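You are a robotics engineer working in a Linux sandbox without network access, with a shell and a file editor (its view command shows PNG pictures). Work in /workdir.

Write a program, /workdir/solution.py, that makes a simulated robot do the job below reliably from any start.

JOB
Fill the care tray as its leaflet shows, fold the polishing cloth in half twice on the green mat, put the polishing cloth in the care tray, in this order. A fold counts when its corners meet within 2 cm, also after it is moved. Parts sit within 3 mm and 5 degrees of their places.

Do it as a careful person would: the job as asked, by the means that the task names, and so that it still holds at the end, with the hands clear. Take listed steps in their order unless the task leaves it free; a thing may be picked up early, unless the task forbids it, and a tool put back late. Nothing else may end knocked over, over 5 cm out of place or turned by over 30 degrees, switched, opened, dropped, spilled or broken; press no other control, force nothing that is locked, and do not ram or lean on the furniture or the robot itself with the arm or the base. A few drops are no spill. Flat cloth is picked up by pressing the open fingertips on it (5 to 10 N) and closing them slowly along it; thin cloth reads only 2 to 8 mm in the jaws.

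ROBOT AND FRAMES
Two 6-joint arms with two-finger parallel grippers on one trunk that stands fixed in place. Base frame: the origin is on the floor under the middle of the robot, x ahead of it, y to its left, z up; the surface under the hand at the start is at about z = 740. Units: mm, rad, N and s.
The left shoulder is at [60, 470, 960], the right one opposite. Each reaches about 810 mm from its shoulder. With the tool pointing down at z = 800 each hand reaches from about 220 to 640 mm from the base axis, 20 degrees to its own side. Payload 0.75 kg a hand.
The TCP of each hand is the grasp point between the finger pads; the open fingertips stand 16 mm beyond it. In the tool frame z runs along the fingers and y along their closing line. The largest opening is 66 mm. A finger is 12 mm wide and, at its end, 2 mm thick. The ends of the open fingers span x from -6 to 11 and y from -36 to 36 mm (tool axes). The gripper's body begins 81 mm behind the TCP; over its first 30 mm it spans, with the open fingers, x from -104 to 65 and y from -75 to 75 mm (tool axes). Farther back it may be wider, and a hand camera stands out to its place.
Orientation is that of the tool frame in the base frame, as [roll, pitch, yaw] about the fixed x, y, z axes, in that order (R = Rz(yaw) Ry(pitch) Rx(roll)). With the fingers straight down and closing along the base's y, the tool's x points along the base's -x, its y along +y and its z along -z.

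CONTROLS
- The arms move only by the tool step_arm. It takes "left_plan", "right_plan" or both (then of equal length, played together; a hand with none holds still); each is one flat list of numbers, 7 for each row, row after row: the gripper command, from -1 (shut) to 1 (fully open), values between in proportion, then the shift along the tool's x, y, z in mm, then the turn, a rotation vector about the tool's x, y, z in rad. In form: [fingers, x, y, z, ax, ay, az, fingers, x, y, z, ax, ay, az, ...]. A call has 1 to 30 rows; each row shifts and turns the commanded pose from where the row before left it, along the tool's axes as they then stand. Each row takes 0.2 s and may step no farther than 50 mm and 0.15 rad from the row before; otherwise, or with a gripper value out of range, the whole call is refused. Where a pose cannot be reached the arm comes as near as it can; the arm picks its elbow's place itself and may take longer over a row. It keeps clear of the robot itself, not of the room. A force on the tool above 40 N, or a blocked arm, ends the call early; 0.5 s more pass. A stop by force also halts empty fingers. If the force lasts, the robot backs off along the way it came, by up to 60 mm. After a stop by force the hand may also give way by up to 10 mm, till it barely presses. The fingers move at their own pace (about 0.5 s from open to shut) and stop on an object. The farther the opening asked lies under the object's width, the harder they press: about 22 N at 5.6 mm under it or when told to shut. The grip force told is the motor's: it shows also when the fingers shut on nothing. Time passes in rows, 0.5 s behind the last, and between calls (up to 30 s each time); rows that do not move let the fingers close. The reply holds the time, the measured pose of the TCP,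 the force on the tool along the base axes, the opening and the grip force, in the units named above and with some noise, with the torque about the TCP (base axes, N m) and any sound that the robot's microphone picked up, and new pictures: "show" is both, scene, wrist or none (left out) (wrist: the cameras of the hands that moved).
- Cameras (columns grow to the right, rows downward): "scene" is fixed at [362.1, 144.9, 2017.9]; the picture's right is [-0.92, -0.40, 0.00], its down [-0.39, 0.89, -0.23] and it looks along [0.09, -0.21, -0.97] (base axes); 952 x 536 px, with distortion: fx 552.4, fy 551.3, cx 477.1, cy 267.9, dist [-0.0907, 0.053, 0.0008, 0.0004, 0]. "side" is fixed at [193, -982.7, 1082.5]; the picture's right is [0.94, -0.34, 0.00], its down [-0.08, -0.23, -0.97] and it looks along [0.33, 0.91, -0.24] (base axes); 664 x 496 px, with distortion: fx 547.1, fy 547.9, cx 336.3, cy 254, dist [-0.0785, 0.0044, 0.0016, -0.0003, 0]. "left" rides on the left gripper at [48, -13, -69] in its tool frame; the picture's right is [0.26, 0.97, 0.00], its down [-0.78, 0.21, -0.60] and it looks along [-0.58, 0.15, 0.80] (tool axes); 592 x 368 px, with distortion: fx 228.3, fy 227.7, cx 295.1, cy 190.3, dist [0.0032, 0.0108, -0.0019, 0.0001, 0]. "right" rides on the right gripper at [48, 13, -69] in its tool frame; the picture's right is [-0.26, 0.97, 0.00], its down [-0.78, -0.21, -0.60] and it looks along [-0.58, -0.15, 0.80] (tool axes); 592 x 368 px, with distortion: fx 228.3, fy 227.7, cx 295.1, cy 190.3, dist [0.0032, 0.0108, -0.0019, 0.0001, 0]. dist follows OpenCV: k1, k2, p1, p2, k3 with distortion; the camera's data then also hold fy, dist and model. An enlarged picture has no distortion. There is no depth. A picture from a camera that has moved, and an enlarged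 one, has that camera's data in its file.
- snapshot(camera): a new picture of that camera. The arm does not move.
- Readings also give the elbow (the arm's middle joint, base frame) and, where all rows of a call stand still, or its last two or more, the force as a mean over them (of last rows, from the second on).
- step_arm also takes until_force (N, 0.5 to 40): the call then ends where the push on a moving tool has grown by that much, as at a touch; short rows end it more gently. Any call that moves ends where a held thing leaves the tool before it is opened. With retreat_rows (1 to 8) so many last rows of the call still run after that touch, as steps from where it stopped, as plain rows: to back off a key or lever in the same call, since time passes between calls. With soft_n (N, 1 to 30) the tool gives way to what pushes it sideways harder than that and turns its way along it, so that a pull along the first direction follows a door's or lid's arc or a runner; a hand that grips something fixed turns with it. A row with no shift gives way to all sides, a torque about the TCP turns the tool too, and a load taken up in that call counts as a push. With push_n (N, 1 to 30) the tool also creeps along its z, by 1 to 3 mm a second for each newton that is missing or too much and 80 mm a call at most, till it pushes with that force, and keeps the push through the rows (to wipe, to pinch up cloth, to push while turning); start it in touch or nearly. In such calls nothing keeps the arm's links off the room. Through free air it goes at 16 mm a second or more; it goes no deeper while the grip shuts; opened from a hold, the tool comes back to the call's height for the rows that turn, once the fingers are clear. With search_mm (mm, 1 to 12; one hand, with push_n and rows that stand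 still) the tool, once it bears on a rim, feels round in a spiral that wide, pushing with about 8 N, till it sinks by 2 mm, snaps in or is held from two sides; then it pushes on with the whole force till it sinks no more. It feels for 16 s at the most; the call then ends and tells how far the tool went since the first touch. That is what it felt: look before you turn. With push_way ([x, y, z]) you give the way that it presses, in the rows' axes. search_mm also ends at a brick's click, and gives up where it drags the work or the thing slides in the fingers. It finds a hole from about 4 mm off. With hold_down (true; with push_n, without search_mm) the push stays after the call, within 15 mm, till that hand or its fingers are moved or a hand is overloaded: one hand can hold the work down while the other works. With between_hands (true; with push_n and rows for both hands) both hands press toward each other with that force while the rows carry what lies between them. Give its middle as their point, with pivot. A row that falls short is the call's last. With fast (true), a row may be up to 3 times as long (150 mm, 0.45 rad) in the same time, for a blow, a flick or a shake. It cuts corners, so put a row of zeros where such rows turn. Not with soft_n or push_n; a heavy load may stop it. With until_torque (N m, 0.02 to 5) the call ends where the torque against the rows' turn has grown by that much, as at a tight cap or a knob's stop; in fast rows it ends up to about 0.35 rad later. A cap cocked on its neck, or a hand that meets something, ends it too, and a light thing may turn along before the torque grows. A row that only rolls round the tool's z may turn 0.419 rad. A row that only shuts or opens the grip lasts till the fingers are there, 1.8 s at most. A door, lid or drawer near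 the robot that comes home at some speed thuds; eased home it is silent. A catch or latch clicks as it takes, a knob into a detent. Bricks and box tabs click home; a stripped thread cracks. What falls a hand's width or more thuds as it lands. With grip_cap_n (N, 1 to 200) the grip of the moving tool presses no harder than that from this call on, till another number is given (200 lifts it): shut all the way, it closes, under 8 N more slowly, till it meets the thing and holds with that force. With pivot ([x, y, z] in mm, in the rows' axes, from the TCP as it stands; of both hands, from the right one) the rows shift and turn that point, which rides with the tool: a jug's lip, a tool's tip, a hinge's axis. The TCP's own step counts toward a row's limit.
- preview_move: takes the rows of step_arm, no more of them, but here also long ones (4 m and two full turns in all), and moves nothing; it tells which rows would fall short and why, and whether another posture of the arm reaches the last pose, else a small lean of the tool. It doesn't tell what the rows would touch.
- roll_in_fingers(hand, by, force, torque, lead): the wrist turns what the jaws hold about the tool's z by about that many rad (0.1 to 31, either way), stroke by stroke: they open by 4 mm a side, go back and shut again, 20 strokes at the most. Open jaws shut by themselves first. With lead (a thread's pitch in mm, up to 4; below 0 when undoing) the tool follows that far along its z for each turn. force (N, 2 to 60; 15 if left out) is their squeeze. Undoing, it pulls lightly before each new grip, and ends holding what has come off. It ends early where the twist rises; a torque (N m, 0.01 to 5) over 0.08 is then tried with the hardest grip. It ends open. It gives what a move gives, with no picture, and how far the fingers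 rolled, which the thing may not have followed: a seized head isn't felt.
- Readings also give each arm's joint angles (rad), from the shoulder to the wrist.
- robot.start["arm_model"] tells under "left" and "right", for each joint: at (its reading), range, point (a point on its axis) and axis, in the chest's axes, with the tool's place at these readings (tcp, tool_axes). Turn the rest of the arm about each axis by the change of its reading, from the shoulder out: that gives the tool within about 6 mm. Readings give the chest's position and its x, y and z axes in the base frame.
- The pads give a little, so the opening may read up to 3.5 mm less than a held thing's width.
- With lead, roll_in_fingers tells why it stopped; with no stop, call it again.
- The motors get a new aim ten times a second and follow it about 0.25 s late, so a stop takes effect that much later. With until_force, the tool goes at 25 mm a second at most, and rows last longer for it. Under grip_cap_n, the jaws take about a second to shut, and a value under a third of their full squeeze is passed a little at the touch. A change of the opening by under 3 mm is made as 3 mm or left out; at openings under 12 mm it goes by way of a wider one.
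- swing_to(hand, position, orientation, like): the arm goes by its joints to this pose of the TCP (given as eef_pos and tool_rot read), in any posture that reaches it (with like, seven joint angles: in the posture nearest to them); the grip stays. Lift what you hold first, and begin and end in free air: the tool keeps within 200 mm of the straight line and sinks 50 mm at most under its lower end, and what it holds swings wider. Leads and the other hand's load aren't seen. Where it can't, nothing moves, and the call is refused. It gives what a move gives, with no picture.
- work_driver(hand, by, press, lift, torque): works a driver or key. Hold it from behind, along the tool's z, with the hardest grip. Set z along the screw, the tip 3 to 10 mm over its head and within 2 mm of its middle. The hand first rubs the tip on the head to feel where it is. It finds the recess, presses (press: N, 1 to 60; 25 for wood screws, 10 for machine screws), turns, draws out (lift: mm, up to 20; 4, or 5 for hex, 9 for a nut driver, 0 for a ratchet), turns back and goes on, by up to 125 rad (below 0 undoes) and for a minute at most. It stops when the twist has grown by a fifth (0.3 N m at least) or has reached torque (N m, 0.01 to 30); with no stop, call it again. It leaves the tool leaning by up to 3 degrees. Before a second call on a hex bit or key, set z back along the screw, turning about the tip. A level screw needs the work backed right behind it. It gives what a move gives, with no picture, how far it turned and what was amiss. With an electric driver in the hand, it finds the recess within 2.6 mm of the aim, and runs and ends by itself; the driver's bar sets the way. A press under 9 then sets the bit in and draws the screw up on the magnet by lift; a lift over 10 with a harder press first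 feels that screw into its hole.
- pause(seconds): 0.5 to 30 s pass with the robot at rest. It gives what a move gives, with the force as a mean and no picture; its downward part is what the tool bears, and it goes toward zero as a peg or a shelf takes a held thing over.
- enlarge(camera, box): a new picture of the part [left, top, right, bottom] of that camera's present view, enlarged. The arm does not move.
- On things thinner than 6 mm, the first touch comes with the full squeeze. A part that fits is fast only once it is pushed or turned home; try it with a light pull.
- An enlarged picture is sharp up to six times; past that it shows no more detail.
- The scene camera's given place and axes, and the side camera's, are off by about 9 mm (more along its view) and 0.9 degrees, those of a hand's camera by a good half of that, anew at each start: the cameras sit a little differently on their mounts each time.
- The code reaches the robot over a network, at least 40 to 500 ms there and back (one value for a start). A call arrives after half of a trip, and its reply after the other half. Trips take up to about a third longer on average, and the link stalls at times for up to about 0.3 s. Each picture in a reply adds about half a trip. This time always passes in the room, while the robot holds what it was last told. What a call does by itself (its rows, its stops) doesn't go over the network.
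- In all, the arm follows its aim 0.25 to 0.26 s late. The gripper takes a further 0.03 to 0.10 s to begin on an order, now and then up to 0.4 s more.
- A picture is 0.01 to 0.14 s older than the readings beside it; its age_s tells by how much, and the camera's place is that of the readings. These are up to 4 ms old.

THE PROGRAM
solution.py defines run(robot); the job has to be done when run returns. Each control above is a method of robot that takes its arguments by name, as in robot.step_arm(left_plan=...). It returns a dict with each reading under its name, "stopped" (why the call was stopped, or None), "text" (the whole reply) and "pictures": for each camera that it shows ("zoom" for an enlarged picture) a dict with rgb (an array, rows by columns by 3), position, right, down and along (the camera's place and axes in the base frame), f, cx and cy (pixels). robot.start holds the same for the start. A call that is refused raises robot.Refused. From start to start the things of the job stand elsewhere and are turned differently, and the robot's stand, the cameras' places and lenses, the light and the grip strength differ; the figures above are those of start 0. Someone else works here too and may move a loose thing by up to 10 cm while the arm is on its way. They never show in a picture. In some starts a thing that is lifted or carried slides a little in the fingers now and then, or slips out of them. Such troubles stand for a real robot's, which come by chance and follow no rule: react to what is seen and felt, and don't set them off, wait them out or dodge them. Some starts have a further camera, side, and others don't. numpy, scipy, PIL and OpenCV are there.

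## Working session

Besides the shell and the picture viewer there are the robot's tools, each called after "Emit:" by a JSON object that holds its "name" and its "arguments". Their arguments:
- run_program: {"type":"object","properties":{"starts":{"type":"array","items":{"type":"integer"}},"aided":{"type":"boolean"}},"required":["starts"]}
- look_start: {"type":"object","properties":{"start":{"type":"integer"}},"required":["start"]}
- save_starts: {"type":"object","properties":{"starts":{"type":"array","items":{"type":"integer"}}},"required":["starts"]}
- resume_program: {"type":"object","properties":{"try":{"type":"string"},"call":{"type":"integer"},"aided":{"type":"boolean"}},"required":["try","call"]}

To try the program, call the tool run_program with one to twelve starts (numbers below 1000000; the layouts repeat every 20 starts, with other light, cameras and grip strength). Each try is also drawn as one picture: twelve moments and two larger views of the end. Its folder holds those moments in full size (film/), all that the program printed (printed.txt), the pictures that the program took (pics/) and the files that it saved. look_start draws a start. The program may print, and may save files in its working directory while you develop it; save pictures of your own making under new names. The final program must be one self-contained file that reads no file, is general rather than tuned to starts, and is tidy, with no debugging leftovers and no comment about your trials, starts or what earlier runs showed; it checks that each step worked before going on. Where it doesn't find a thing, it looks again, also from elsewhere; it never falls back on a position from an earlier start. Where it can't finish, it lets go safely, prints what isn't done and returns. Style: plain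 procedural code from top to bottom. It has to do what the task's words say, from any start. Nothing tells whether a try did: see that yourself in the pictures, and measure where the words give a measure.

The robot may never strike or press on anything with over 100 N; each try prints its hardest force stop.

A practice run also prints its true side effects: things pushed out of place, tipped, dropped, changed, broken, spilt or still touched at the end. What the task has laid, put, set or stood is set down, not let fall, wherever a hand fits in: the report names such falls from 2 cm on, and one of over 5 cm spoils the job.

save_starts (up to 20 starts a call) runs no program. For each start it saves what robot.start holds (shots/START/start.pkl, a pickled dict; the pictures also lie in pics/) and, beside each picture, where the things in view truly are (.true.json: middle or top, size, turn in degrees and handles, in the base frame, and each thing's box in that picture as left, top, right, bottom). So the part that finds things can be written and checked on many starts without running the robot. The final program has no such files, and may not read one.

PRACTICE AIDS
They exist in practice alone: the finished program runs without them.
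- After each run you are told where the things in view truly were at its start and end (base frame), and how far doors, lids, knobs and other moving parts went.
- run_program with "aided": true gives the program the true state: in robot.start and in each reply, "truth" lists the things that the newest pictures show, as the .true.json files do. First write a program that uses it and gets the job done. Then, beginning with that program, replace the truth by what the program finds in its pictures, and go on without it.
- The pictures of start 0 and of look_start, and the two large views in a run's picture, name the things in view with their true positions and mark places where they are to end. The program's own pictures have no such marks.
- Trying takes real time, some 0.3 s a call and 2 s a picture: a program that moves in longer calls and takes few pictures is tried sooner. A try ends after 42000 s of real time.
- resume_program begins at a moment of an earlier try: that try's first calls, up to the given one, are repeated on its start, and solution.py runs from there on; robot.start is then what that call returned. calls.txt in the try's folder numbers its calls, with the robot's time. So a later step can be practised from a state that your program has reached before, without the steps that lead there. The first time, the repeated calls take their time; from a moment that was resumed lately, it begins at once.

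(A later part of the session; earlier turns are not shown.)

```bash
cd /workdir && sed -n 560,900p solution.py
```

```text
    return frame(w.state[:3], turn(UP * w.state[3]))


def tray_pose(w):
    return frame([*w.state[4:6], bench_z(w)], turn(UP * w.state[6]))


def hole_pose(w, name):
    """The pose of that part when it sits in its hole."""
    return tray_pose(w) @ frame((*PARTS[name]["hole"], INSERT_TOP - HOLE_DEPTH))


def hole_outline(name):
    part = PARTS[name]
    middle = np.array([*part["hole"], INSERT_TOP])
    if "box" in part:
        return oblong(middle, np.add(part["box"], CLEARANCE), 6)
    return ring(middle, part["width"] / 2 + CLEARANCE, 12 + round(part["width"] / 2))


def rim_outline(eye):
    """Where the tray's red walls end, for a camera at `eye` in the tray's frame."""
    foot, top = (oblong(UP * height, TRAY_HALF, 30) for height in (0, TRAY_TOP))
    inner = oblong(UP * TRAY_TOP, np.subtract(TRAY_HALF, TRAY_WALL), 30) * [[1], [1], [-1]]
    facing = ((eye - top[:, 0]) * top[:, 2]).sum(1) < 0
    return np.vstack([foot[facing], inner[facing], top[~facing]])


def landmark_edges(w, view, kind, reach):
    """The found edges of the mat, the tray's rim or its empty holes: points, pixels, normals, number in sight."""
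    red, green, blue = np.moveaxis(view.log, -1, 0)
    if kind == "mat":
        outline = carry_outline(mat_pose(w), oblong(UP * MAT_TOP, MAT_HALF, 60))
        outline = outline[unit(view.pose[:3, 3] - outline[:, 0])[:, 2] > 0.42]
        shade = np.where(red - blue > 0.25, np.float32(np.nan), green - 0.3 * red - 0.7 * blue)
    elif kind == "rim":
        outline = carry_outline(tray_pose(w), rim_outline(carry(np.linalg.inv(tray_pose(w)), view.pose[:3, 3])))
        shade = red - green
    else:
        outline = carry_outline(tray_pose(w), np.vstack([hole_outline(name) for name in PARTS if name not in w.seated]))
        shade = -(red + green) / 2
    pixels, normals, found, visible = find_edges(view, shade, outline, reach, 0.05)
    return outline[found, 0], pixels[found], normals[found], visible.sum()


def calibrate(w, view, kinds, reach, blur=1.0):
    """Refine the unknowns on a picture that is sharp to `blur` pixels. Returns whether its edges fit."""
    before, stiffness = w.state.copy(), np.linalg.inv(w.spread)
    for width in blur * np.array(reaches(reach / blur)):
        edges = [landmark_edges(w, view, kind, width) for kind in kinds]
        local = [carry(np.linalg.inv(mat_pose(w) if kind == "mat" else tray_pose(w)), found[0])
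                 for kind, found in zip(kinds, edges)]
        for scale in (width, width / 2, width / 3):
            rows, misses = [], []
            for kind, own, (_, pixels, normals, _) in zip(kinds, local, edges):
                pose = mat_pose(w) if kind == "mat" else tray_pose(w)
                points = carry(pose, own)
                slopes, row = edge_slopes(view, points, normals), np.zeros((len(points), UNKNOWNS))
                row[:, [0, 1, 2, 3] if kind == "mat" else [4, 5, 2, 6]] = \
                    twist_slopes(slopes, points, pose[:3, 3])[:, [0, 1, 2, 5]]
                if view.name == "scene":
                    row[:, SCENE] = -twist_slopes(slopes, points, view.pose[:3, 3])
                else:
                    tip = (view.pose @ np.linalg.inv(w.arms[view.name].lens))[:3, 3]
                    twists = error_twists(w, view.name, view.joints)
                    row[:, ARM[view.name]] = -twist_slopes(slopes, points, tip) @ twists
                rows.append(row)
                misses.append(((pixels - project(view, points)) * normals).sum(1))
            misses = np.concatenate(misses)
            step, stiffer = robust_step(np.vstack(rows), misses, scale, stiffness, w.state - before)
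            w.state = w.state + step
            place_view(w, view)
    good, visible = (np.abs(misses) < 0.9 * blur).sum(), sum(found[3] for found in edges)
    if good < 12 or good < 0.5 * visible:
        w.state = before
        place_view(w, view)
        return False
    w.spread = np.linalg.inv(stiffer)
    w.parts.update({name: hole_pose(w, name) for name in w.seated})
    return True


def find_lens(w, hand):
    """Find where the hand's camera sits from the open fingertips, seen against a bright ground."""
    arm, outline = w.arms[hand], []
    for side in (1, -1):
        y = w.reading[hand + "_finger_gap"] / 2
        outline += [straight((5, y * side, 0), (-5, y * side, 0), (0, 0.3 * side, -1), 14),
                    straight((5, (y + 1.8) * side, 0), (7.6, (y + 7.6) * side, -13), (-1, 0, 0), 14),
                    straight((-5, y * side, 0), (-9.8, (y + 1.4) * side, -13), (0, side, 0), 14)]
    outline, told = np.vstack(outline), arm.lens
    view = look(w, hand, carry(true_pose(w, hand), [(x, y, 0) for x in (-28, 28) for y in (-58, 58)]))
    view.hidden[:] = False
    view.pose = told
    shade = np.exp(view.log[..., 0]) / -255
    shifts = np.mgrid[-21:22:1.5, -21:22:1.5, -21:22:1.5].reshape(3, -1).T
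    inward = unit(np.cross(outline[:, 0] - told[:3, 3], outline[:, 1]))
    inward *= 1.2 * np.sign((inward * outline[:, 2]).sum(1))[:, None]
    contrast = np.nan_to_num(sample(shade, project(view, outline[:, 0] + inward - shifts[:, None]))
                             - sample(shade, project(view, outline[:, 0] - inward - shifts[:, None])))
    view.pose = shifted(told, shifts[np.minimum(contrast, 0.3).sum(1).argmax()])
    stiffness = np.diag(1 / np.r_[[7.0] * 3, np.radians([0.35] * 3)] ** 2)
    for width in reaches(9):
        pixels, normals, found, _ = find_edges(view, shade, outline, width, 0.08)
        points, pixels, normals = outline[found, 0], pixels[found], normals[found]
        for scale in (width, width / 2):
            misses = ((pixels - project(view, points)) * normals).sum(1)
            slopes = -twist_slopes(edge_slopes(view, points, normals), points, view.pose[:3, 3])
            view.pose = nudged(view.pose, robust_step(slopes, misses, scale, stiffness, difference(view.pose, told))[0])
    if (np.abs(misses) < 1).sum() < 0.7 * len(outline):
        return False
    arm.lens = view.pose
    return True


# ---------------------------------------------------------------- finding the bench

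def begin(robot):
    """Everything that the program knows: the arms, the cameras, and the unknowns with their spread."""
    start = robot.start
    w = SimpleNamespace(
        robot=robot, reading=start, arms={hand: make_arm(start, hand) for hand in HANDS},
        lenses={name: make_view(start["pictures"][name], name) for name in ("scene",) + HANDS},
        casts={},                   # each camera's colour of the mat
        first_look=None,            # the scene before anything was moved
        state=np.zeros(UNKNOWNS),
        parts={},                   # the pose of each thing that is not in a hand
        taken_from={},              # where each part was last taken
        seated=[],                  # the parts that sit in their holes
        misses=[],                  # where a hand has gone for a part in vain
        pinched_far=[],             # the hands that have pinched the flat cloth beyond its middle
        lower_edge=np.zeros(3),     # a point of the edge onto which the second fold was laid,
        lower_corner=np.zeros(3),   # the far end of that edge,
        leftward=np.zeros(3),       # the way across the cloth from there,
        overhang=0.0)               # and how far the upper layers jut out over that edge
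    joint_spread = np.radians([1.2, 1.0, 1.0, 2.0, 2.0, 2.0, 0.4, 0.4, 0.4])
    arm_spread = np.r_[joint_spread, [1.5] * 6, np.radians([0.5] * 3), SLACK_SPREAD]
    w.spread = np.diag(np.r_[40, 40, 2, 0.1, 40, 40, 0.1, [8] * 3, np.radians([0.8] * 3), arm_spread, arm_spread] ** 2)
    w.state[2] = BENCH_Z
    for hand in HANDS:
        w.arms[hand].lens = np.linalg.inv(read_pose(w, hand)) @ w.lenses[hand].told
    return w


def ground_grid(middle, half, step, height):
    """Points of a level grid: rows run along x, columns along y."""
    xs, ys = (np.arange(-half[k], half[k] + step / 2, step) + middle[k] for k in (0, 1))
    return np.stack(np.broadcast_arrays(xs[:, None], ys[None], float(height)), -1)


def colours_at(view, points):
    """Log colours at these points; NaN where they are hidden or out of the picture."""
    return sample(np.where(view.hidden[..., None], np.float32(np.nan), view.log), project(view, points))


def against_mat(w, view, points):
    """The log red, green and blue at these points, balanced so that the mat would be grey."""
    return np.moveaxis(colours_at(view, points) - w.casts[view.name][[1, 0, 2]] * [1, 0, 1], -1, 0)


def is_cloth(w, view, points):
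    red, green, blue = against_mat(w, view, points)
    return (green - blue > 0.38) & (np.abs(red - green - 0.31) < 0.2)


def largest_patch(mask):
    labels, count = ndimage.label(mask)
    return labels == 1 + np.bincount(labels.ravel())[1:].argmax() if count else mask


def find_mat(w, view):
    grid = ground_grid((500, 0), (400, 700), 4, bench_z(w))
    colours = colours_at(view, grid)
    red, green, blue = np.moveaxis(ndimage.uniform_filter(np.nan_to_num(colours), (3, 3, 1)), -1, 0)
    patch = 2 * green - red - blue > 0.17
    patch = largest_patch(ndimage.binary_opening(ndimage.binary_closing(patch, iterations=2), iterations=5))
    if patch.sum() * 16 < 2.8 * np.prod(MAT_HALF):
        return False
    middle, _, angle = cv2.minAreaRect(grid[patch][:, :2].astype(np.float32))
    w.state[[0, 1, 3]] = *middle, wrap(np.radians(angle), np.pi / 2)
    found = calibrate(w, view, ["mat"], 8)
    learn_cast(w, view)
    return found


def find_tray(w, view):
    """Match the tray's red rim, tan insert and white bay."""
    step, best = 4, (0, None, None)
    grid = ground_grid((480, -250), (450, 650), step, bench_z(w) + INSERT_TOP)
    red, green, blue = np.nan_to_num(against_mat(w, view, grid))
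    tan = (red - blue > 0.32) & (red - green < 0.43) & (green - blue < 0.4)
    white = (np.abs(red - blue - 0.1) < 0.16) & (green > np.median(green[green > 0]) + 0.5)
    seen = np.stack([red - green > 0.4, tan, white], -1).astype(np.float32)
    local = ground_grid((0, 0), (200, 200), step, 0)
    for yaw in np.radians(np.arange(-180, 180, 5)):
        x, y, _ = np.moveaxis(local @ turn(UP * yaw), -1, 0)
        inset = np.minimum(TRAY_HALF[0] - np.abs(x), TRAY_HALF[1] - np.abs(y))
        zones = np.stack([(inset > -3) & (inset < 9), (inset > 9) & (x < -50), (inset > 14) & (x > -40)], -1)
        match = cv2.matchTemplate(seen, (zones / zones.sum((0, 1))).astype(np.float32), cv2.TM_CCORR)
        if match.max() > best[0]:
            best = match.max(), np.add(np.unravel_index(match.argmax(), match.shape), len(local) // 2), yaw
    if best[0] < 1.7:
        return False
    before = w.state.copy(), w.spread.copy()
    w.state[4:7] = *grid[tuple(best[1])][:2], best[2]
    w.spread[TRAY], w.spread[:, TRAY] = 0, 0
    if follow_tray(w, 8.0):
        return True
    w.state, w.spread = before
    return False


def follow_tray(w, doubt=3.0):
    """Fit the tray's rim in an enlarged picture, allowing for a shift of about that many mm."""
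    w.spread[TRAY, TRAY] += np.diag([doubt, doubt, doubt / 130]) ** 2
    view = look(w, "scene", carry(tray_pose(w), oblong(UP * TRAY_TOP, np.add(TRAY_HALF, 25), 2)[:, 0]))
    return calibrate(w, view, ["rim"], (doubt + 3) * pixels_per_mm(view, tray_pose(w)[:3, 3]), 2.8)


def track_tray(w):
    """Make sure of the tray where it was, or else find it anew."""
    before = w.state[4:6].copy()
    followed = follow_tray(w)
    return followed and np.linalg.norm(w.state[4:6] - before) < 2.5 or find_tray(w, look(w, "scene")) or followed


def go_high(w, hand, goal, height=170.0, stride=40.0):
    """Go to a pose by way of free air above the things on the bench."""
    here, level = true_pose(w, hand), bench_z(w) + height
    path = [shifted(pose, UP * (level - pose[2, 3])) for pose in (here, goal) if pose[2, 3] < level - 5]
    return glide(w, {hand: path + [goal]}, stride)


def calibrate_arm(w, hand):
    """Look at the fingertips over the cloth, then at the mat and tray from several postures."""
    side = SIDE[hand]

    def over_mat(x, y, height, yaw, lean, side_lean=0):
        axes = hand_axes(*np.radians([-side * yaw, lean, side * side_lean]))
        return frame(carry(mat_pose(w), (x, side * y, height)), axes)

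    for x, y, lean in [(-80, 40, 12), (-60, 60, 22), (-110, 20, 25), (-90, 80, 30), (-100, 0, 35)]:
        if within_reach(w, hand, over_mat(x, y, 90, 35, lean)):
            go_high(w, hand, over_mat(x, y, 90, 35, lean))
            if find_lens(w, hand):
                break
    else:
        raise Stuck(f"the {hand} fingertips could not be made out")
    postures = [(-170, 90, 150, 0, 0), (-140, 40, 110, 50, 15), (-170, 110, 210, -20, 10, 10),
                (-110, 200, 150, 80, 0), (-190, 260, 170, 25, -5, -10), (-60, 300, 160, 120, -5),
                (-40, 200, 170, 35, 22), (-200, 330, 150, 55, 8), (-150, 230, 150, -15, 0), (-10, 330, 190, 75, 5, -15)]
    fitted = 0
    for posture in postures:
        if within_reach(w, hand, over_mat(*posture)):
            go_high(w, hand, over_mat(*posture), 140)
            kinds = ["mat", "holes"] if hand == "right" and fitted >= 2 else ["mat"]
            view = look(w, hand)
            fitted += calibrate(w, view, kinds, [36, 14, 8, 5][min(fitted, 3)])
            if fitted == 2:
                learn_cast(w, view)
    if fitted < 4:
        raise Stuck(f"the {hand} camera could not make out the mat")


def survey(w):
    glide(w, {hand: [park_pose(w, hand)] for hand in HANDS}, 45, {hand: OPEN for hand in HANDS})
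    for finder, thing in ((find_mat, "green mat"), (find_tray, "care tray")):
        for attempt in range(4):
            if finder(w, look(w, "scene")):
                break
            aside = np.array([-40.0, 40.0, 20.0]) * (attempt + 1)
            glide(w, {hand: [shifted(park_pose(w, hand), aside * [1, SIDE[hand], 1])] for hand in HANDS})
        else:
            raise Stuck(f"the {thing} was not found")
    w.first_look = look(w, "scene")
    for hand in HANDS:
        calibrate_arm(w, hand)
        go_high(w, hand, park_pose(w, hand))


# ---------------------------------------------------------------- seeing the parts
# A part's pose has its origin in the middle of its foot and z along its height.

def shape_of(name):
    return STAND if name == "stand" else PARTS[name]


def distance_to(name, pose, points):
    """Roughly how far these points lie outside that thing; below zero inside it."""
    shape, local = shape_of(name), (points - pose[:3, 3]) @ pose[:3, :3]
    height = local[..., 2]
    if "box" in shape:
        aside = (np.abs(local[..., :2]) - shape["box"]).max(-1)
    else:
        levels = np.array([piece[1:] for piece in shape["stack"]], float)
        aside = np.hypot(local[..., 0], local[..., 1]) - np.interp(height, levels[:, :2].ravel(), levels[:, 2:].ravel())
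    return np.maximum(aside, np.maximum(-height, height - shape["height"]))


def pieces_of(name):
    """The thing as convex pieces: the colour and the corners of each."""
    shape = shape_of(name)
    if "box" in shape:
        (x, y), z = shape["box"], shape["height"]
        corners = [(i * x, j * y, k * z) for i in (-1, 1) for j in (-1, 1) for k in (0, 1)]
        return [(shape["colour"], np.array(corners, float))]
    return [(colour, np.vstack([ring(UP * low, lower, 16)[:, 0], ring(UP * high, upper, 16)[:, 0]]))
            for colour, low, high, lower, upper in shape["stack"]]


def corners_of(name, pose):
    return carry(pose, np.vstack([corners for _, corners in pieces_of(name)]))


def own_outline(name, eye):
    """The edges and the limbs of a thing in its own frame, for a camera at `eye` in that frame."""
    shape, lines = shape_of(name), []
    if "box" in shape:
        corners = pieces_of(name)[0][1]
        for a, b in [(a, b) for a in range(8) for b in range(a) if a ^ b in (1, 2, 4)]:
            middle = (corners[a] + corners[b]) / 2
            lines.append(straight(corners[a], corners[b], unit(corners.mean(0) - middle),
                                  int(np.linalg.norm(corners[a] - corners[b]) / 3) + 2))
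        return np.vstack(lines)
    below, was_facing = None, eye[2] < 0
    for colour, low, high, lower, upper in shape["stack"] + [(None, shape["height"], None, 0, 0)]:
        rim = ring(UP * low, max(lower, below[1]) if below else lower, 16 + int(shape["width"]))
        if colour:
            limb = (lower + (upper - lower) / (high - low) * (eye[2] - low)) / np.hypot(eye[0], eye[1])
            facing = -rim[:, 2] @ heading(bearing(eye)) > limb
            for sign in (-1, 1) if abs(limb) < 0.98 else ():
                outward = heading(bearing(eye) + sign * np.arccos(limb))
                foot, top = UP * low + lower * outward, UP * high + upper * outward
                lines.append(straight(foot, top, -outward, int((high - low) / 3)))
        else:
            facing = np.full(len(rim), eye[2] > low)
        lines.append(rim[(facing != was_facing) | facing & bool(colour and below and below[0] != colour)])
        below, was_facing = (colour, upper), facing
    return np.vstack(lines)
```

```bash
cd /workdir && sed -n 900,1240p solution.py
```

```text
def visible_outline(w, view, name, pose):
    """Those rows of the thing's own outline that neither it, the tray nor another known thing covers."""
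    eye = view.pose[:3, 3]
    outline = own_outline(name, carry(np.linalg.inv(pose), eye))
    points = carry(pose, outline[:, 0])
    rays = points[:, None] + unit(eye - points)[:, None] * np.r_[1:12, 12:130:3][:, None]
    in_tray = carry(np.linalg.inv(tray_pose(w)), points)
    over_insert = (np.abs(in_tray[:, :2]) < TRAY_HALF).all(1) & (in_tray[:, 0] < INSERT_END)
    sunk = over_insert & (in_tray[:, 2] < INSERT_TOP - 1.5)
    free = (distance_to(name, pose, rays).min(1) > -0.25) & ~sunk
    for other, place in w.parts.items():
        if other != name:
            free &= distance_to(other, place, rays).min(1) > 1
    return outline[free]


def pixels_per_mm(view, points):
    return view.focal[0] / np.maximum(20, (points - view.pose[:3, 3]) @ view.pose[:3, 2])


def fit_part(w, view, name, guess, spread, reach):
    """Fit a part's edges in a picture. `spread` holds, as columns, the twists by which it may be off.

    Bright or rounded things look a little larger or smaller than they are, so their swell is fitted too.
    Returns the pose and the share of its visible edges that were found where that pose has them."""
    pose, amounts = guess, np.zeros(spread.shape[1] + 1)

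    def placed(outline):
        return carry_outline(pose, outline - 0.25 * amounts[-1] * outline[:, 2:] * [[1], [0], [0]])

    for width in reaches(reach * pixels_per_mm(view, guess[:3, 3])):
        outline = visible_outline(w, view, name, pose)
        if len(outline) < 10:
            return pose, 0.0
        pixels, normals, found, visible = find_edges(view, view.tint, placed(outline), width, 0.07)
        outline, pixels, normals = (rows[found & visible] for rows in (outline, pixels, normals))
        for scale in (width, width / 2, width / 3):
            points, _, inward = np.moveaxis(placed(outline), 1, 0)
            slopes, misses = edge_slopes(view, points, normals), ((pixels - project(view, points)) * normals).sum(1)
            slopes = np.c_[twist_slopes(slopes, points, pose[:3, 3]) @ spread, -0.25 * (slopes * inward).sum(1)]
            amounts = amounts + robust_step(slopes, misses, max(scale, 1), np.eye(len(amounts)), amounts)[0]
            pose = nudged(guess, spread @ amounts[:-1])
    return pose, (np.abs(misses) < 0.6 + 0.4 * pixels_per_mm(view, points)).sum() / max(25, visible.sum())


def on_the_ground(shift, swing, tilt):
    """The spread of a thing that may have shifted and turned, and may be tilted by what lies under it."""
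    return np.diag([shift, shift, 0.3 + 10 * tilt, tilt, tilt, swing])


def learn_cast(w, view):
    """Take the mat's margin as that camera's measure of colour."""
    margin = carry(mat_pose(w), oblong(UP * MAT_TOP, np.subtract(MAT_HALF, 8), 60)[:, 0])
    tints = sample(np.where(view.hidden[..., None], np.float32(np.nan), view.tint), project(view, margin))
    w.casts[view.name] = np.nanmedian(tints, axis=0)


def likeness(w, view, colour):
    """How much each pixel looks like that colour, from 0 to 1."""
    if colour not in view.likeness:
        middle, width = COLOURS[colour]
        away = (((view.tint - w.casts[view.name] - middle) / width) ** 2).sum(-1)
        view.likeness[colour] = (np.exp(-away ** 2 / 40) * ~view.hidden).astype(np.float32)
    return view.likeness[colour]


def point_under(view, pixels, height):
    """The points at that height which an enlarged picture shows at these pixels."""
    rays = (pixels - view.centre) / view.focal @ view.pose[:3, :2].T + view.pose[:3, 2]
    return view.pose[:3, 3] + rays * (height - view.pose[2, 3]) / rays[..., 2:]


def favour_changes(w, view):
    """In this enlarged picture, let colours count most where it differs from the first look at the bench."""
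    place_view(w, w.first_look)
    pixels = np.moveaxis(np.indices(view.hidden.shape)[::-1], 0, -1)
    earlier = project(w.first_look, point_under(view, pixels, bench_z(w)))
    low, high = (sample(extreme(w.first_look.log, np.ones((3, 3))), earlier) for extreme in (cv2.erode, cv2.dilate))
    now = view.log - np.nanmedian(view.log - (low + high) / 2, axis=(0, 1))
    change = np.nan_to_num(np.linalg.norm(now - np.clip(now, low, high), axis=2))
    size = int(5 * pixels_per_mm(view, mat_pose(w)[:3, 3])) | 1
    change = ndimage.grey_opening(ndimage.grey_closing(np.clip((change - 0.12) / 0.15, 0, 1), size), size)
    for colour in COLOURS:
        view.likeness[colour] = (likeness(w, view, colour) * (0.35 + 0.4 * change) + 0.25 * change).astype(np.float32)


def paint(view, name, pose):
    """Weights for each of the thing's colours, high on it and negative just around it, and their top left pixel."""
    pieces, level = pieces_of(name), carry(np.linalg.inv(pose), view.pose[:3, 3])[2]
    if pose[2, 2] < 0.9 and "fallen" in shape_of(name):
        pieces = [(colour, corners) for colour, (_, corners) in zip(PARTS[name]["fallen"], pieces)]
    pieces.sort(key=lambda piece: -abs(piece[1][:, 2].mean() - level))
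    hulls = [project(view, carry(pose, corners)) for _, corners in pieces]
    margin = int(4 * pixels_per_mm(view, pose[:3, 3])) + 1
    corner = np.vstack(hulls).min(0).astype(int) - margin
    labels = np.zeros((np.vstack(hulls).max(0).astype(int) + margin + 1 - corner)[::-1], np.uint8)
    colours = sorted({colour for colour, _ in pieces})
    for (colour, _), hull in zip(pieces, hulls):
        cv2.fillConvexPoly(labels, cv2.convexHull((hull - corner).round().astype(np.int32)), 1 + colours.index(colour))
    outside, weights, total = ndimage.distance_transform_edt(labels == 0) > margin / 4, {}, 1e-9
    for index, colour in enumerate(colours, 1):
        inside = labels == index
        if colour in COLOURS and inside.any():
            around, size = outside & (ndimage.distance_transform_edt(~inside) < margin), np.sqrt(inside.sum())
            weights[colour] = inside / size - around * size / max(around.sum(), 2.5 * size * margin)
            total += size
    return {colour: (weight / total).astype(np.float32) for colour, weight in weights.items()}, corner


def match_colours(w, view, name, pose, reach):
    """Slide the thing's colours over the picture, up to `reach` mm from this pose: the best score and pose."""
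    weights, corner = paint(view, name, pose)
    reach, scores = int(reach * pixels_per_mm(view, pose[:3, 3])), 0
    for colour, weight in weights.items():
        window = cv2.warpAffine(likeness(w, view, colour), np.c_[np.eye(2), reach - corner],
                                tuple(int(size + 2 * reach) for size in weight.shape[::-1]))
        scores = scores + cv2.matchTemplate(window, weight, cv2.TM_CCORR)
    shift = np.array(np.unravel_index(scores.argmax(), scores.shape)[::-1]) - reach
    middle = carry(pose, UP * 0.6 * shape_of(name)["height"])
    return scores.max(), shifted(pose, point_under(view, project(view, middle) + shift, middle[2]) - middle)


def ground_under(w, point):
    """The point of the bench, mat, tray or pen stand that lies under this one."""
    on_mat, in_tray = (carry(np.linalg.inv(pose), point)[:2] for pose in (mat_pose(w), tray_pose(w)))
    height = CLOTH_TOP if (np.abs(on_mat) < MAT_HALF).all() else 0
    if (np.abs(in_tray) < TRAY_HALF).all():
        height = INSERT_TOP if in_tray[0] < INSERT_END else TRAY_FLOOR
    if "stand" in w.parts and (np.abs(carry(np.linalg.inv(w.parts["stand"]), point)[:2]) < STAND["box"]).all():
        height = STAND["height"]
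    return np.array([point[0], point[1], bench_z(w) + height])


def standing(name, spot):
    return [frame(spot, turn(UP * yaw)) for yaw in ANY_TURN[:12 if "box" in shape_of(name) else 1]]


def upturned(name, spot):
    """Only a squat part can come to rest on its top."""
    shape = PARTS[name]
    return [frame(spot + UP * shape["height"], turn([np.pi, 0, 0]))] if shape["width"] > shape["height"] else []


def lying(name, spot):
    shape = PARTS[name]
    rests = zip((0, np.pi / 2), shape["box"]) if "box" in shape else [(0, shape["width"] / 2)]
    from_middle = frame(UP * -shape["height"] / 2)
    return [frame(spot + UP * rise, turn(UP * yaw) @ turn([0, -np.pi / 2, 0]) @ turn(UP * roll)) @ from_middle
            for roll, rise in rests for yaw in ANY_TURN]


def middle_of(name, pose):
    return carry(pose, UP * shape_of(name)["height"] / 2)


def in_view(view, name, pose):
    return (np.abs(project(view, middle_of(name, pose)) / view.size - 0.5) < 0.8).all()


def is_possible(w, name, pose):
    """Whether the thing could be there: neither in the tray's wall nor in another thing."""
    middle = middle_of(name, pose)
    local = carry(np.linalg.inv(tray_pose(w)), middle)
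    in_wall = -TRAY_WALL - 4 < (np.abs(local[:2]) - TRAY_HALF).max() < 4 and local[2] < TRAY_TOP + 4
    in_other = any(distance_to(other, place, middle) <= 2 for other, place in w.parts.items() if other != name)
    return not in_wall and not in_other


def grounded(w, name, pose):
    """This pose, raised or lowered onto what lies under it."""
    return shifted(pose, UP * (ground_under(w, middle_of(name, pose))[2] - corners_of(name, pose)[:, 2].min()))


def likelihood(w, name, pose):
    """How much a sighting there counts: less far from the work, and less each time a hand has missed it there."""
    x, y, _ = carry(np.linalg.inv(mat_pose(w)), middle_of(name, pose))
    return is_possible(w, name, pose) * 0.62 ** (times_missed(w, name, pose) + (x > 260 or not -430 < y < 520))


def times_missed(w, name, pose):
    return sum(missed == name and np.linalg.norm(place - middle_of(name, pose)) < 15 for missed, place in w.misses)


def varied(name, poses):
    """The first of these poses that differ from each other, with only some at any one place."""
    chosen, weights = [], [20 * ("box" in shape_of(name)), 0, 30, 1]
    for pose in poses:
        near = [other for other in chosen if np.linalg.norm(middle_of(name, other) - middle_of(name, pose)) < 30]
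        if len(near) < 16 and all(np.abs((pose - other)[:3] * weights).max() > 4 for other in near):
            chosen.append(pose)
        if len(chosen) == 40:
            break
    return chosen


def search(w, view, name, guesses, reach):
    """A score of at most 1 and the likeliest pose of the thing within `reach` mm of one of these guesses.

    A pen's colour may not stand out from its stand, so there its edges suffice."""
    rough = [(*match_colours(w, view, name, guess, reach), guess) for guess in guesses if in_view(view, name, guess)]
    rough = [grounded(w, name, pose) if np.linalg.norm((pose - guess)[:3, 3]) > 12 else pose
             for _, pose, guess in sorted(rough, key=lambda found: -found[0])]
    starts = [(0.0, match_colours(w, view, name, pose, 10)[1])
              for pose in varied(name, (pose for pose in rough if is_possible(w, name, pose)))]
    if "pen" in name and "stand" in w.parts:
        in_stand = [w.parts["stand"] @ frame((0, y, 4)) for y in (-40, 40)]
        starts += [(0.4, pose) for pose in in_stand if in_view(view, name, pose) and is_possible(w, name, pose)]
    best = (0.0, None)
    for least, pose in starts:
        tilt = 0.002 if abs(pose[2, 2]) > 0.9 else 2.5 / shape_of(name)["height"]
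        fits = [fit_part(w, view, name, pose, on_the_ground(3, 0.4, tilt), 3)]
        if fits[0][1] < 0.6:
            fits.append(fit_part(w, view, name, pose, on_the_ground(4, 0.4, tilt), 6))
        fit, edges = max(fits, key=lambda found: found[1])
        colours = max(least, match_colours(w, view, name, fit, 0)[0])
        best = max(best, (np.cbrt(colours * edges ** 2) * likelihood(w, name, fit), fit), key=lambda found: found[0])
    return best


# ---------------------------------------------------------------- keeping clear

def solid(corners, step):
    """Points that fill a block whose 8 corners are ordered as a 2 x 2 x 2 array."""
    corners = np.reshape(corners, (2, 2, 2, 3)).astype(float)
    lengths = [np.linalg.norm(np.diff(corners, axis=k), axis=-1).max() for k in range(3)]
    blends = [np.linspace((1, 0), (0, 1), 2 + int(length / step)) for length in lengths]
    return np.einsum("ia,jb,kc,abcd->ijkd", *blends, corners, optimize=True).reshape(-1, 3)


def hand_points(gap):
    body = [[(x, y, z) for x in xs for y in ys for z in zs] for xs, ys, zs in HAND_BODY]
    return np.vstack([solid(block, 7) for block in finger_blocks(gap)] + [solid(block, 12) for block in body])


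def moving_points(w, hand):
    """Points of the hand and of the part that it holds, in the tip frame."""
    arm, points = w.arms[hand], hand_points(max(w.arms[hand].gap, w.reading[hand + "_finger_gap"]))
    return np.vstack([points, corners_of(arm.holds, arm.held)]) if arm.holds else points


def room_around(w, points, apart_from=None):
    """How near these points come to the bench, the tray or a known thing. Room below counts fourfold."""
    local = carry(np.linalg.inv(tray_pose(w)), points)
    beyond, height = (np.abs(local[:, :2]) - TRAY_HALF).max(1), local[:, 2]
    rim = np.maximum(np.abs(beyond + TRAY_WALL / 2) - TRAY_WALL / 2, height - TRAY_TOP)
    insert = np.maximum(np.maximum(beyond, local[:, 0] - INSERT_END), 4 * (height - INSERT_TOP))
    return min([rim.min(), insert.min(), 4 * height.min()] +
               [distance_to(name, pose, points).min() for name, pose in w.parts.items() if name != apart_from])


def roll_of(w, hand, pose):
    """How far the wrist is turned away from straight ahead."""
    return wrap(bearing(pose[:3, 1]) - np.pi / 2 - bearing(pose[:3, 3] - w.arms[hand].shoulder))


def way_between(w, hand, start, end):
    """Poses from start to end, with the wrist turning the way that its range allows."""
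    yaws = [bearing(pose[:3, 3] - w.arms[hand].shoulder) + roll_of(w, hand, pose) for pose in (start, end)]
    first, last = (turn(-UP * yaw) @ pose[:3, :3] for yaw, pose in zip(yaws, (start, end)))
    return [frame(start[:3, 3] + share * (end[:3, 3] - start[:3, 3]),
                  turn(UP * np.interp(share, (0, 1), yaws)) @ turn(share * turn_of(last @ first.T)) @ first)
            for share in np.linspace(0, 1, 25)]


def travel(w, hand, goal, stride=30.0):
    """Come down on a pose, by a way just high enough that the hand and its load pass over everything."""
    points, way = moving_points(w, hand), way_between(w, hand, true_pose(w, hand), shifted(goal, UP * 20))
    lows = [carry(pose, points)[:, 2].min() - bench_z(w) for pose in way]
    for level in range(22, 220, 10):
        lifted = [shifted(pose, UP * max(0, level - low)) for pose, low in zip(way, lows)]
        if all(room_around(w, carry(pose, points)) > 16 for pose in lifted):
            break
    glide(w, {hand: lifted + [goal]}, stride)


def park(w, hand):
    if np.linalg.norm(difference(park_pose(w, hand), true_pose(w, hand))[:3]) > 60:
        travel(w, hand, park_pose(w, hand), 45)


def rise(w, hand, height):
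    """Go straight up till the tip is that far above the bench."""
    pose = true_pose(w, hand)
    if pose[2, 3] < bench_z(w) + height - 5:
        glide(w, {hand: [shifted(pose, UP * (bench_z(w) + height - pose[2, 3]))]}, 18)


# ---------------------------------------------------------------- choosing how to hold a part
# A hold is the part's pose in the tip frame.

def like_places(name, pose, price=0.0):
    """This pose with the part turned about its height in every way that leaves it as it was."""
    return [(price, pose @ frame(0, turn(UP * angle))) for angle in ANY_TURN[::12 if "box" in PARTS[name] else 1]]


def standing_places(name, spot):
    """Ways to stand a part on this spot. A stick is best turned so that it faces both arms."""
    weight = 8 if "box" in PARTS[name] else 0
    return [(weight * abs(wrap(yaw - np.pi / 4, np.pi / 2)), frame(spot, turn(UP * yaw))) for yaw in ANY_TURN]


def lying_places(w, hand, name, spot):
    """Ways to lay a part on this spot, best with its top toward that arm, which can then stand it up."""
    toward_arm = bearing(w.arms[hand].shoulder - spot)
    angles = [(abs(wrap(bearing(pose[:3, 2]) - toward_arm)), pose) for pose in lying(name, spot)]
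    return [(4 * angle + 40 * (angle > 0.7), pose @ frame(0, turn(UP * roll)))
            for angle, pose in angles for roll in (0, np.pi)]


def width_in(name, held):
    shape = PARTS[name]
    if "box" in shape:
        return 2 * np.abs(held[1, :2]) @ shape["box"]
    return shape["width"]


def gripped(name, held):
    """The hold once the jaws have centred the part and set it square between them."""
    angle = bearing(held[1, :2])
    angle -= wrap(angle, np.pi / 2) if "box" in PARTS[name] else 0
    pivot = carry(held, UP * -(held[:3, 3] @ held[:3, 2]))
    squaring = turn(np.cross(held[:3, :3] @ heading(angle), [0, 1, 0]))
    return frame(pivot * [1, 0, 1], squaring) @ frame(-pivot) @ held


def ways_to_hold(name, upright):
    """Holds with their prices. A lying part is held aslant, so that the hand can stand it up."""
    sides, heights, leans = [(0, 0)], PARTS[name]["grips"], (12, 0, 20, 28, 36, 44, -12, -24)
    if "box" in PARTS[name]:
        sides = [(side + off, 25 * abs(off)) for side in (0, np.pi / 2) for off in (0, -0.3, 0.3)]
    if not upright:
        heights, leans = (*heights, 19), (56, 48, 64, 76, 90, 104, 120, 132, -48, -56, -70, -90, -110, -130)
    for side, price in sides:
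        for rank, height in enumerate(heights):
            for lean in leans:
                axes = hand_axes(side, np.radians(lean))
                grip = frame(UP * height + (6 if upright else 2.5) * axes[:, 2], axes)
                yield price + 2 * rank + abs(abs(lean) - leans[0]) / 8 + 2 * (lean < 0), np.linalg.inv(grip)
```

```bash
cd /workdir && grep -n -A3 'found = calibrate(w, view, \["holes"\]' s5_parts.py && python3 - <<'E'
import re
s=open('s5_parts.py').read()
s,n=re.subn(r'    found = (calibrate\(w, view, \["holes"\], 7 \* pixels_per_mm\(view, mouth\)\))\n(?:.*\n)*?    return found\n', r'    return \1\n', s, count=1)
print(n); open('s5_parts.py','w').write(s)
s=open('s6_cloth.py').read(); open('s6_cloth.py','w').write(s.rstrip('\n')+'\n\n\n')
E
python3 final.py && diff cand_146.py solution.py; cp solution.py cand_147.py
```

```text
391:    found = calibrate(w, view, ["holes"], 7 * pixels_per_mm(view, mouth))
392-    note('   holes', found, hole_pose(w, name)[:3, 3] - true_pose(w, 'right')[:3, 3] - before)
393-    return found
394-
1
unused top: []
2182 lines; longest 120
1498,1499c1498
<     found = calibrate(w, view, ["holes"], 7 * pixels_per_mm(view, mouth))
<     return found
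---
>     return calibrate(w, view, ["holes"], 7 * pixels_per_mm(view, mouth))
2136a2136,2137
> 
> 
```

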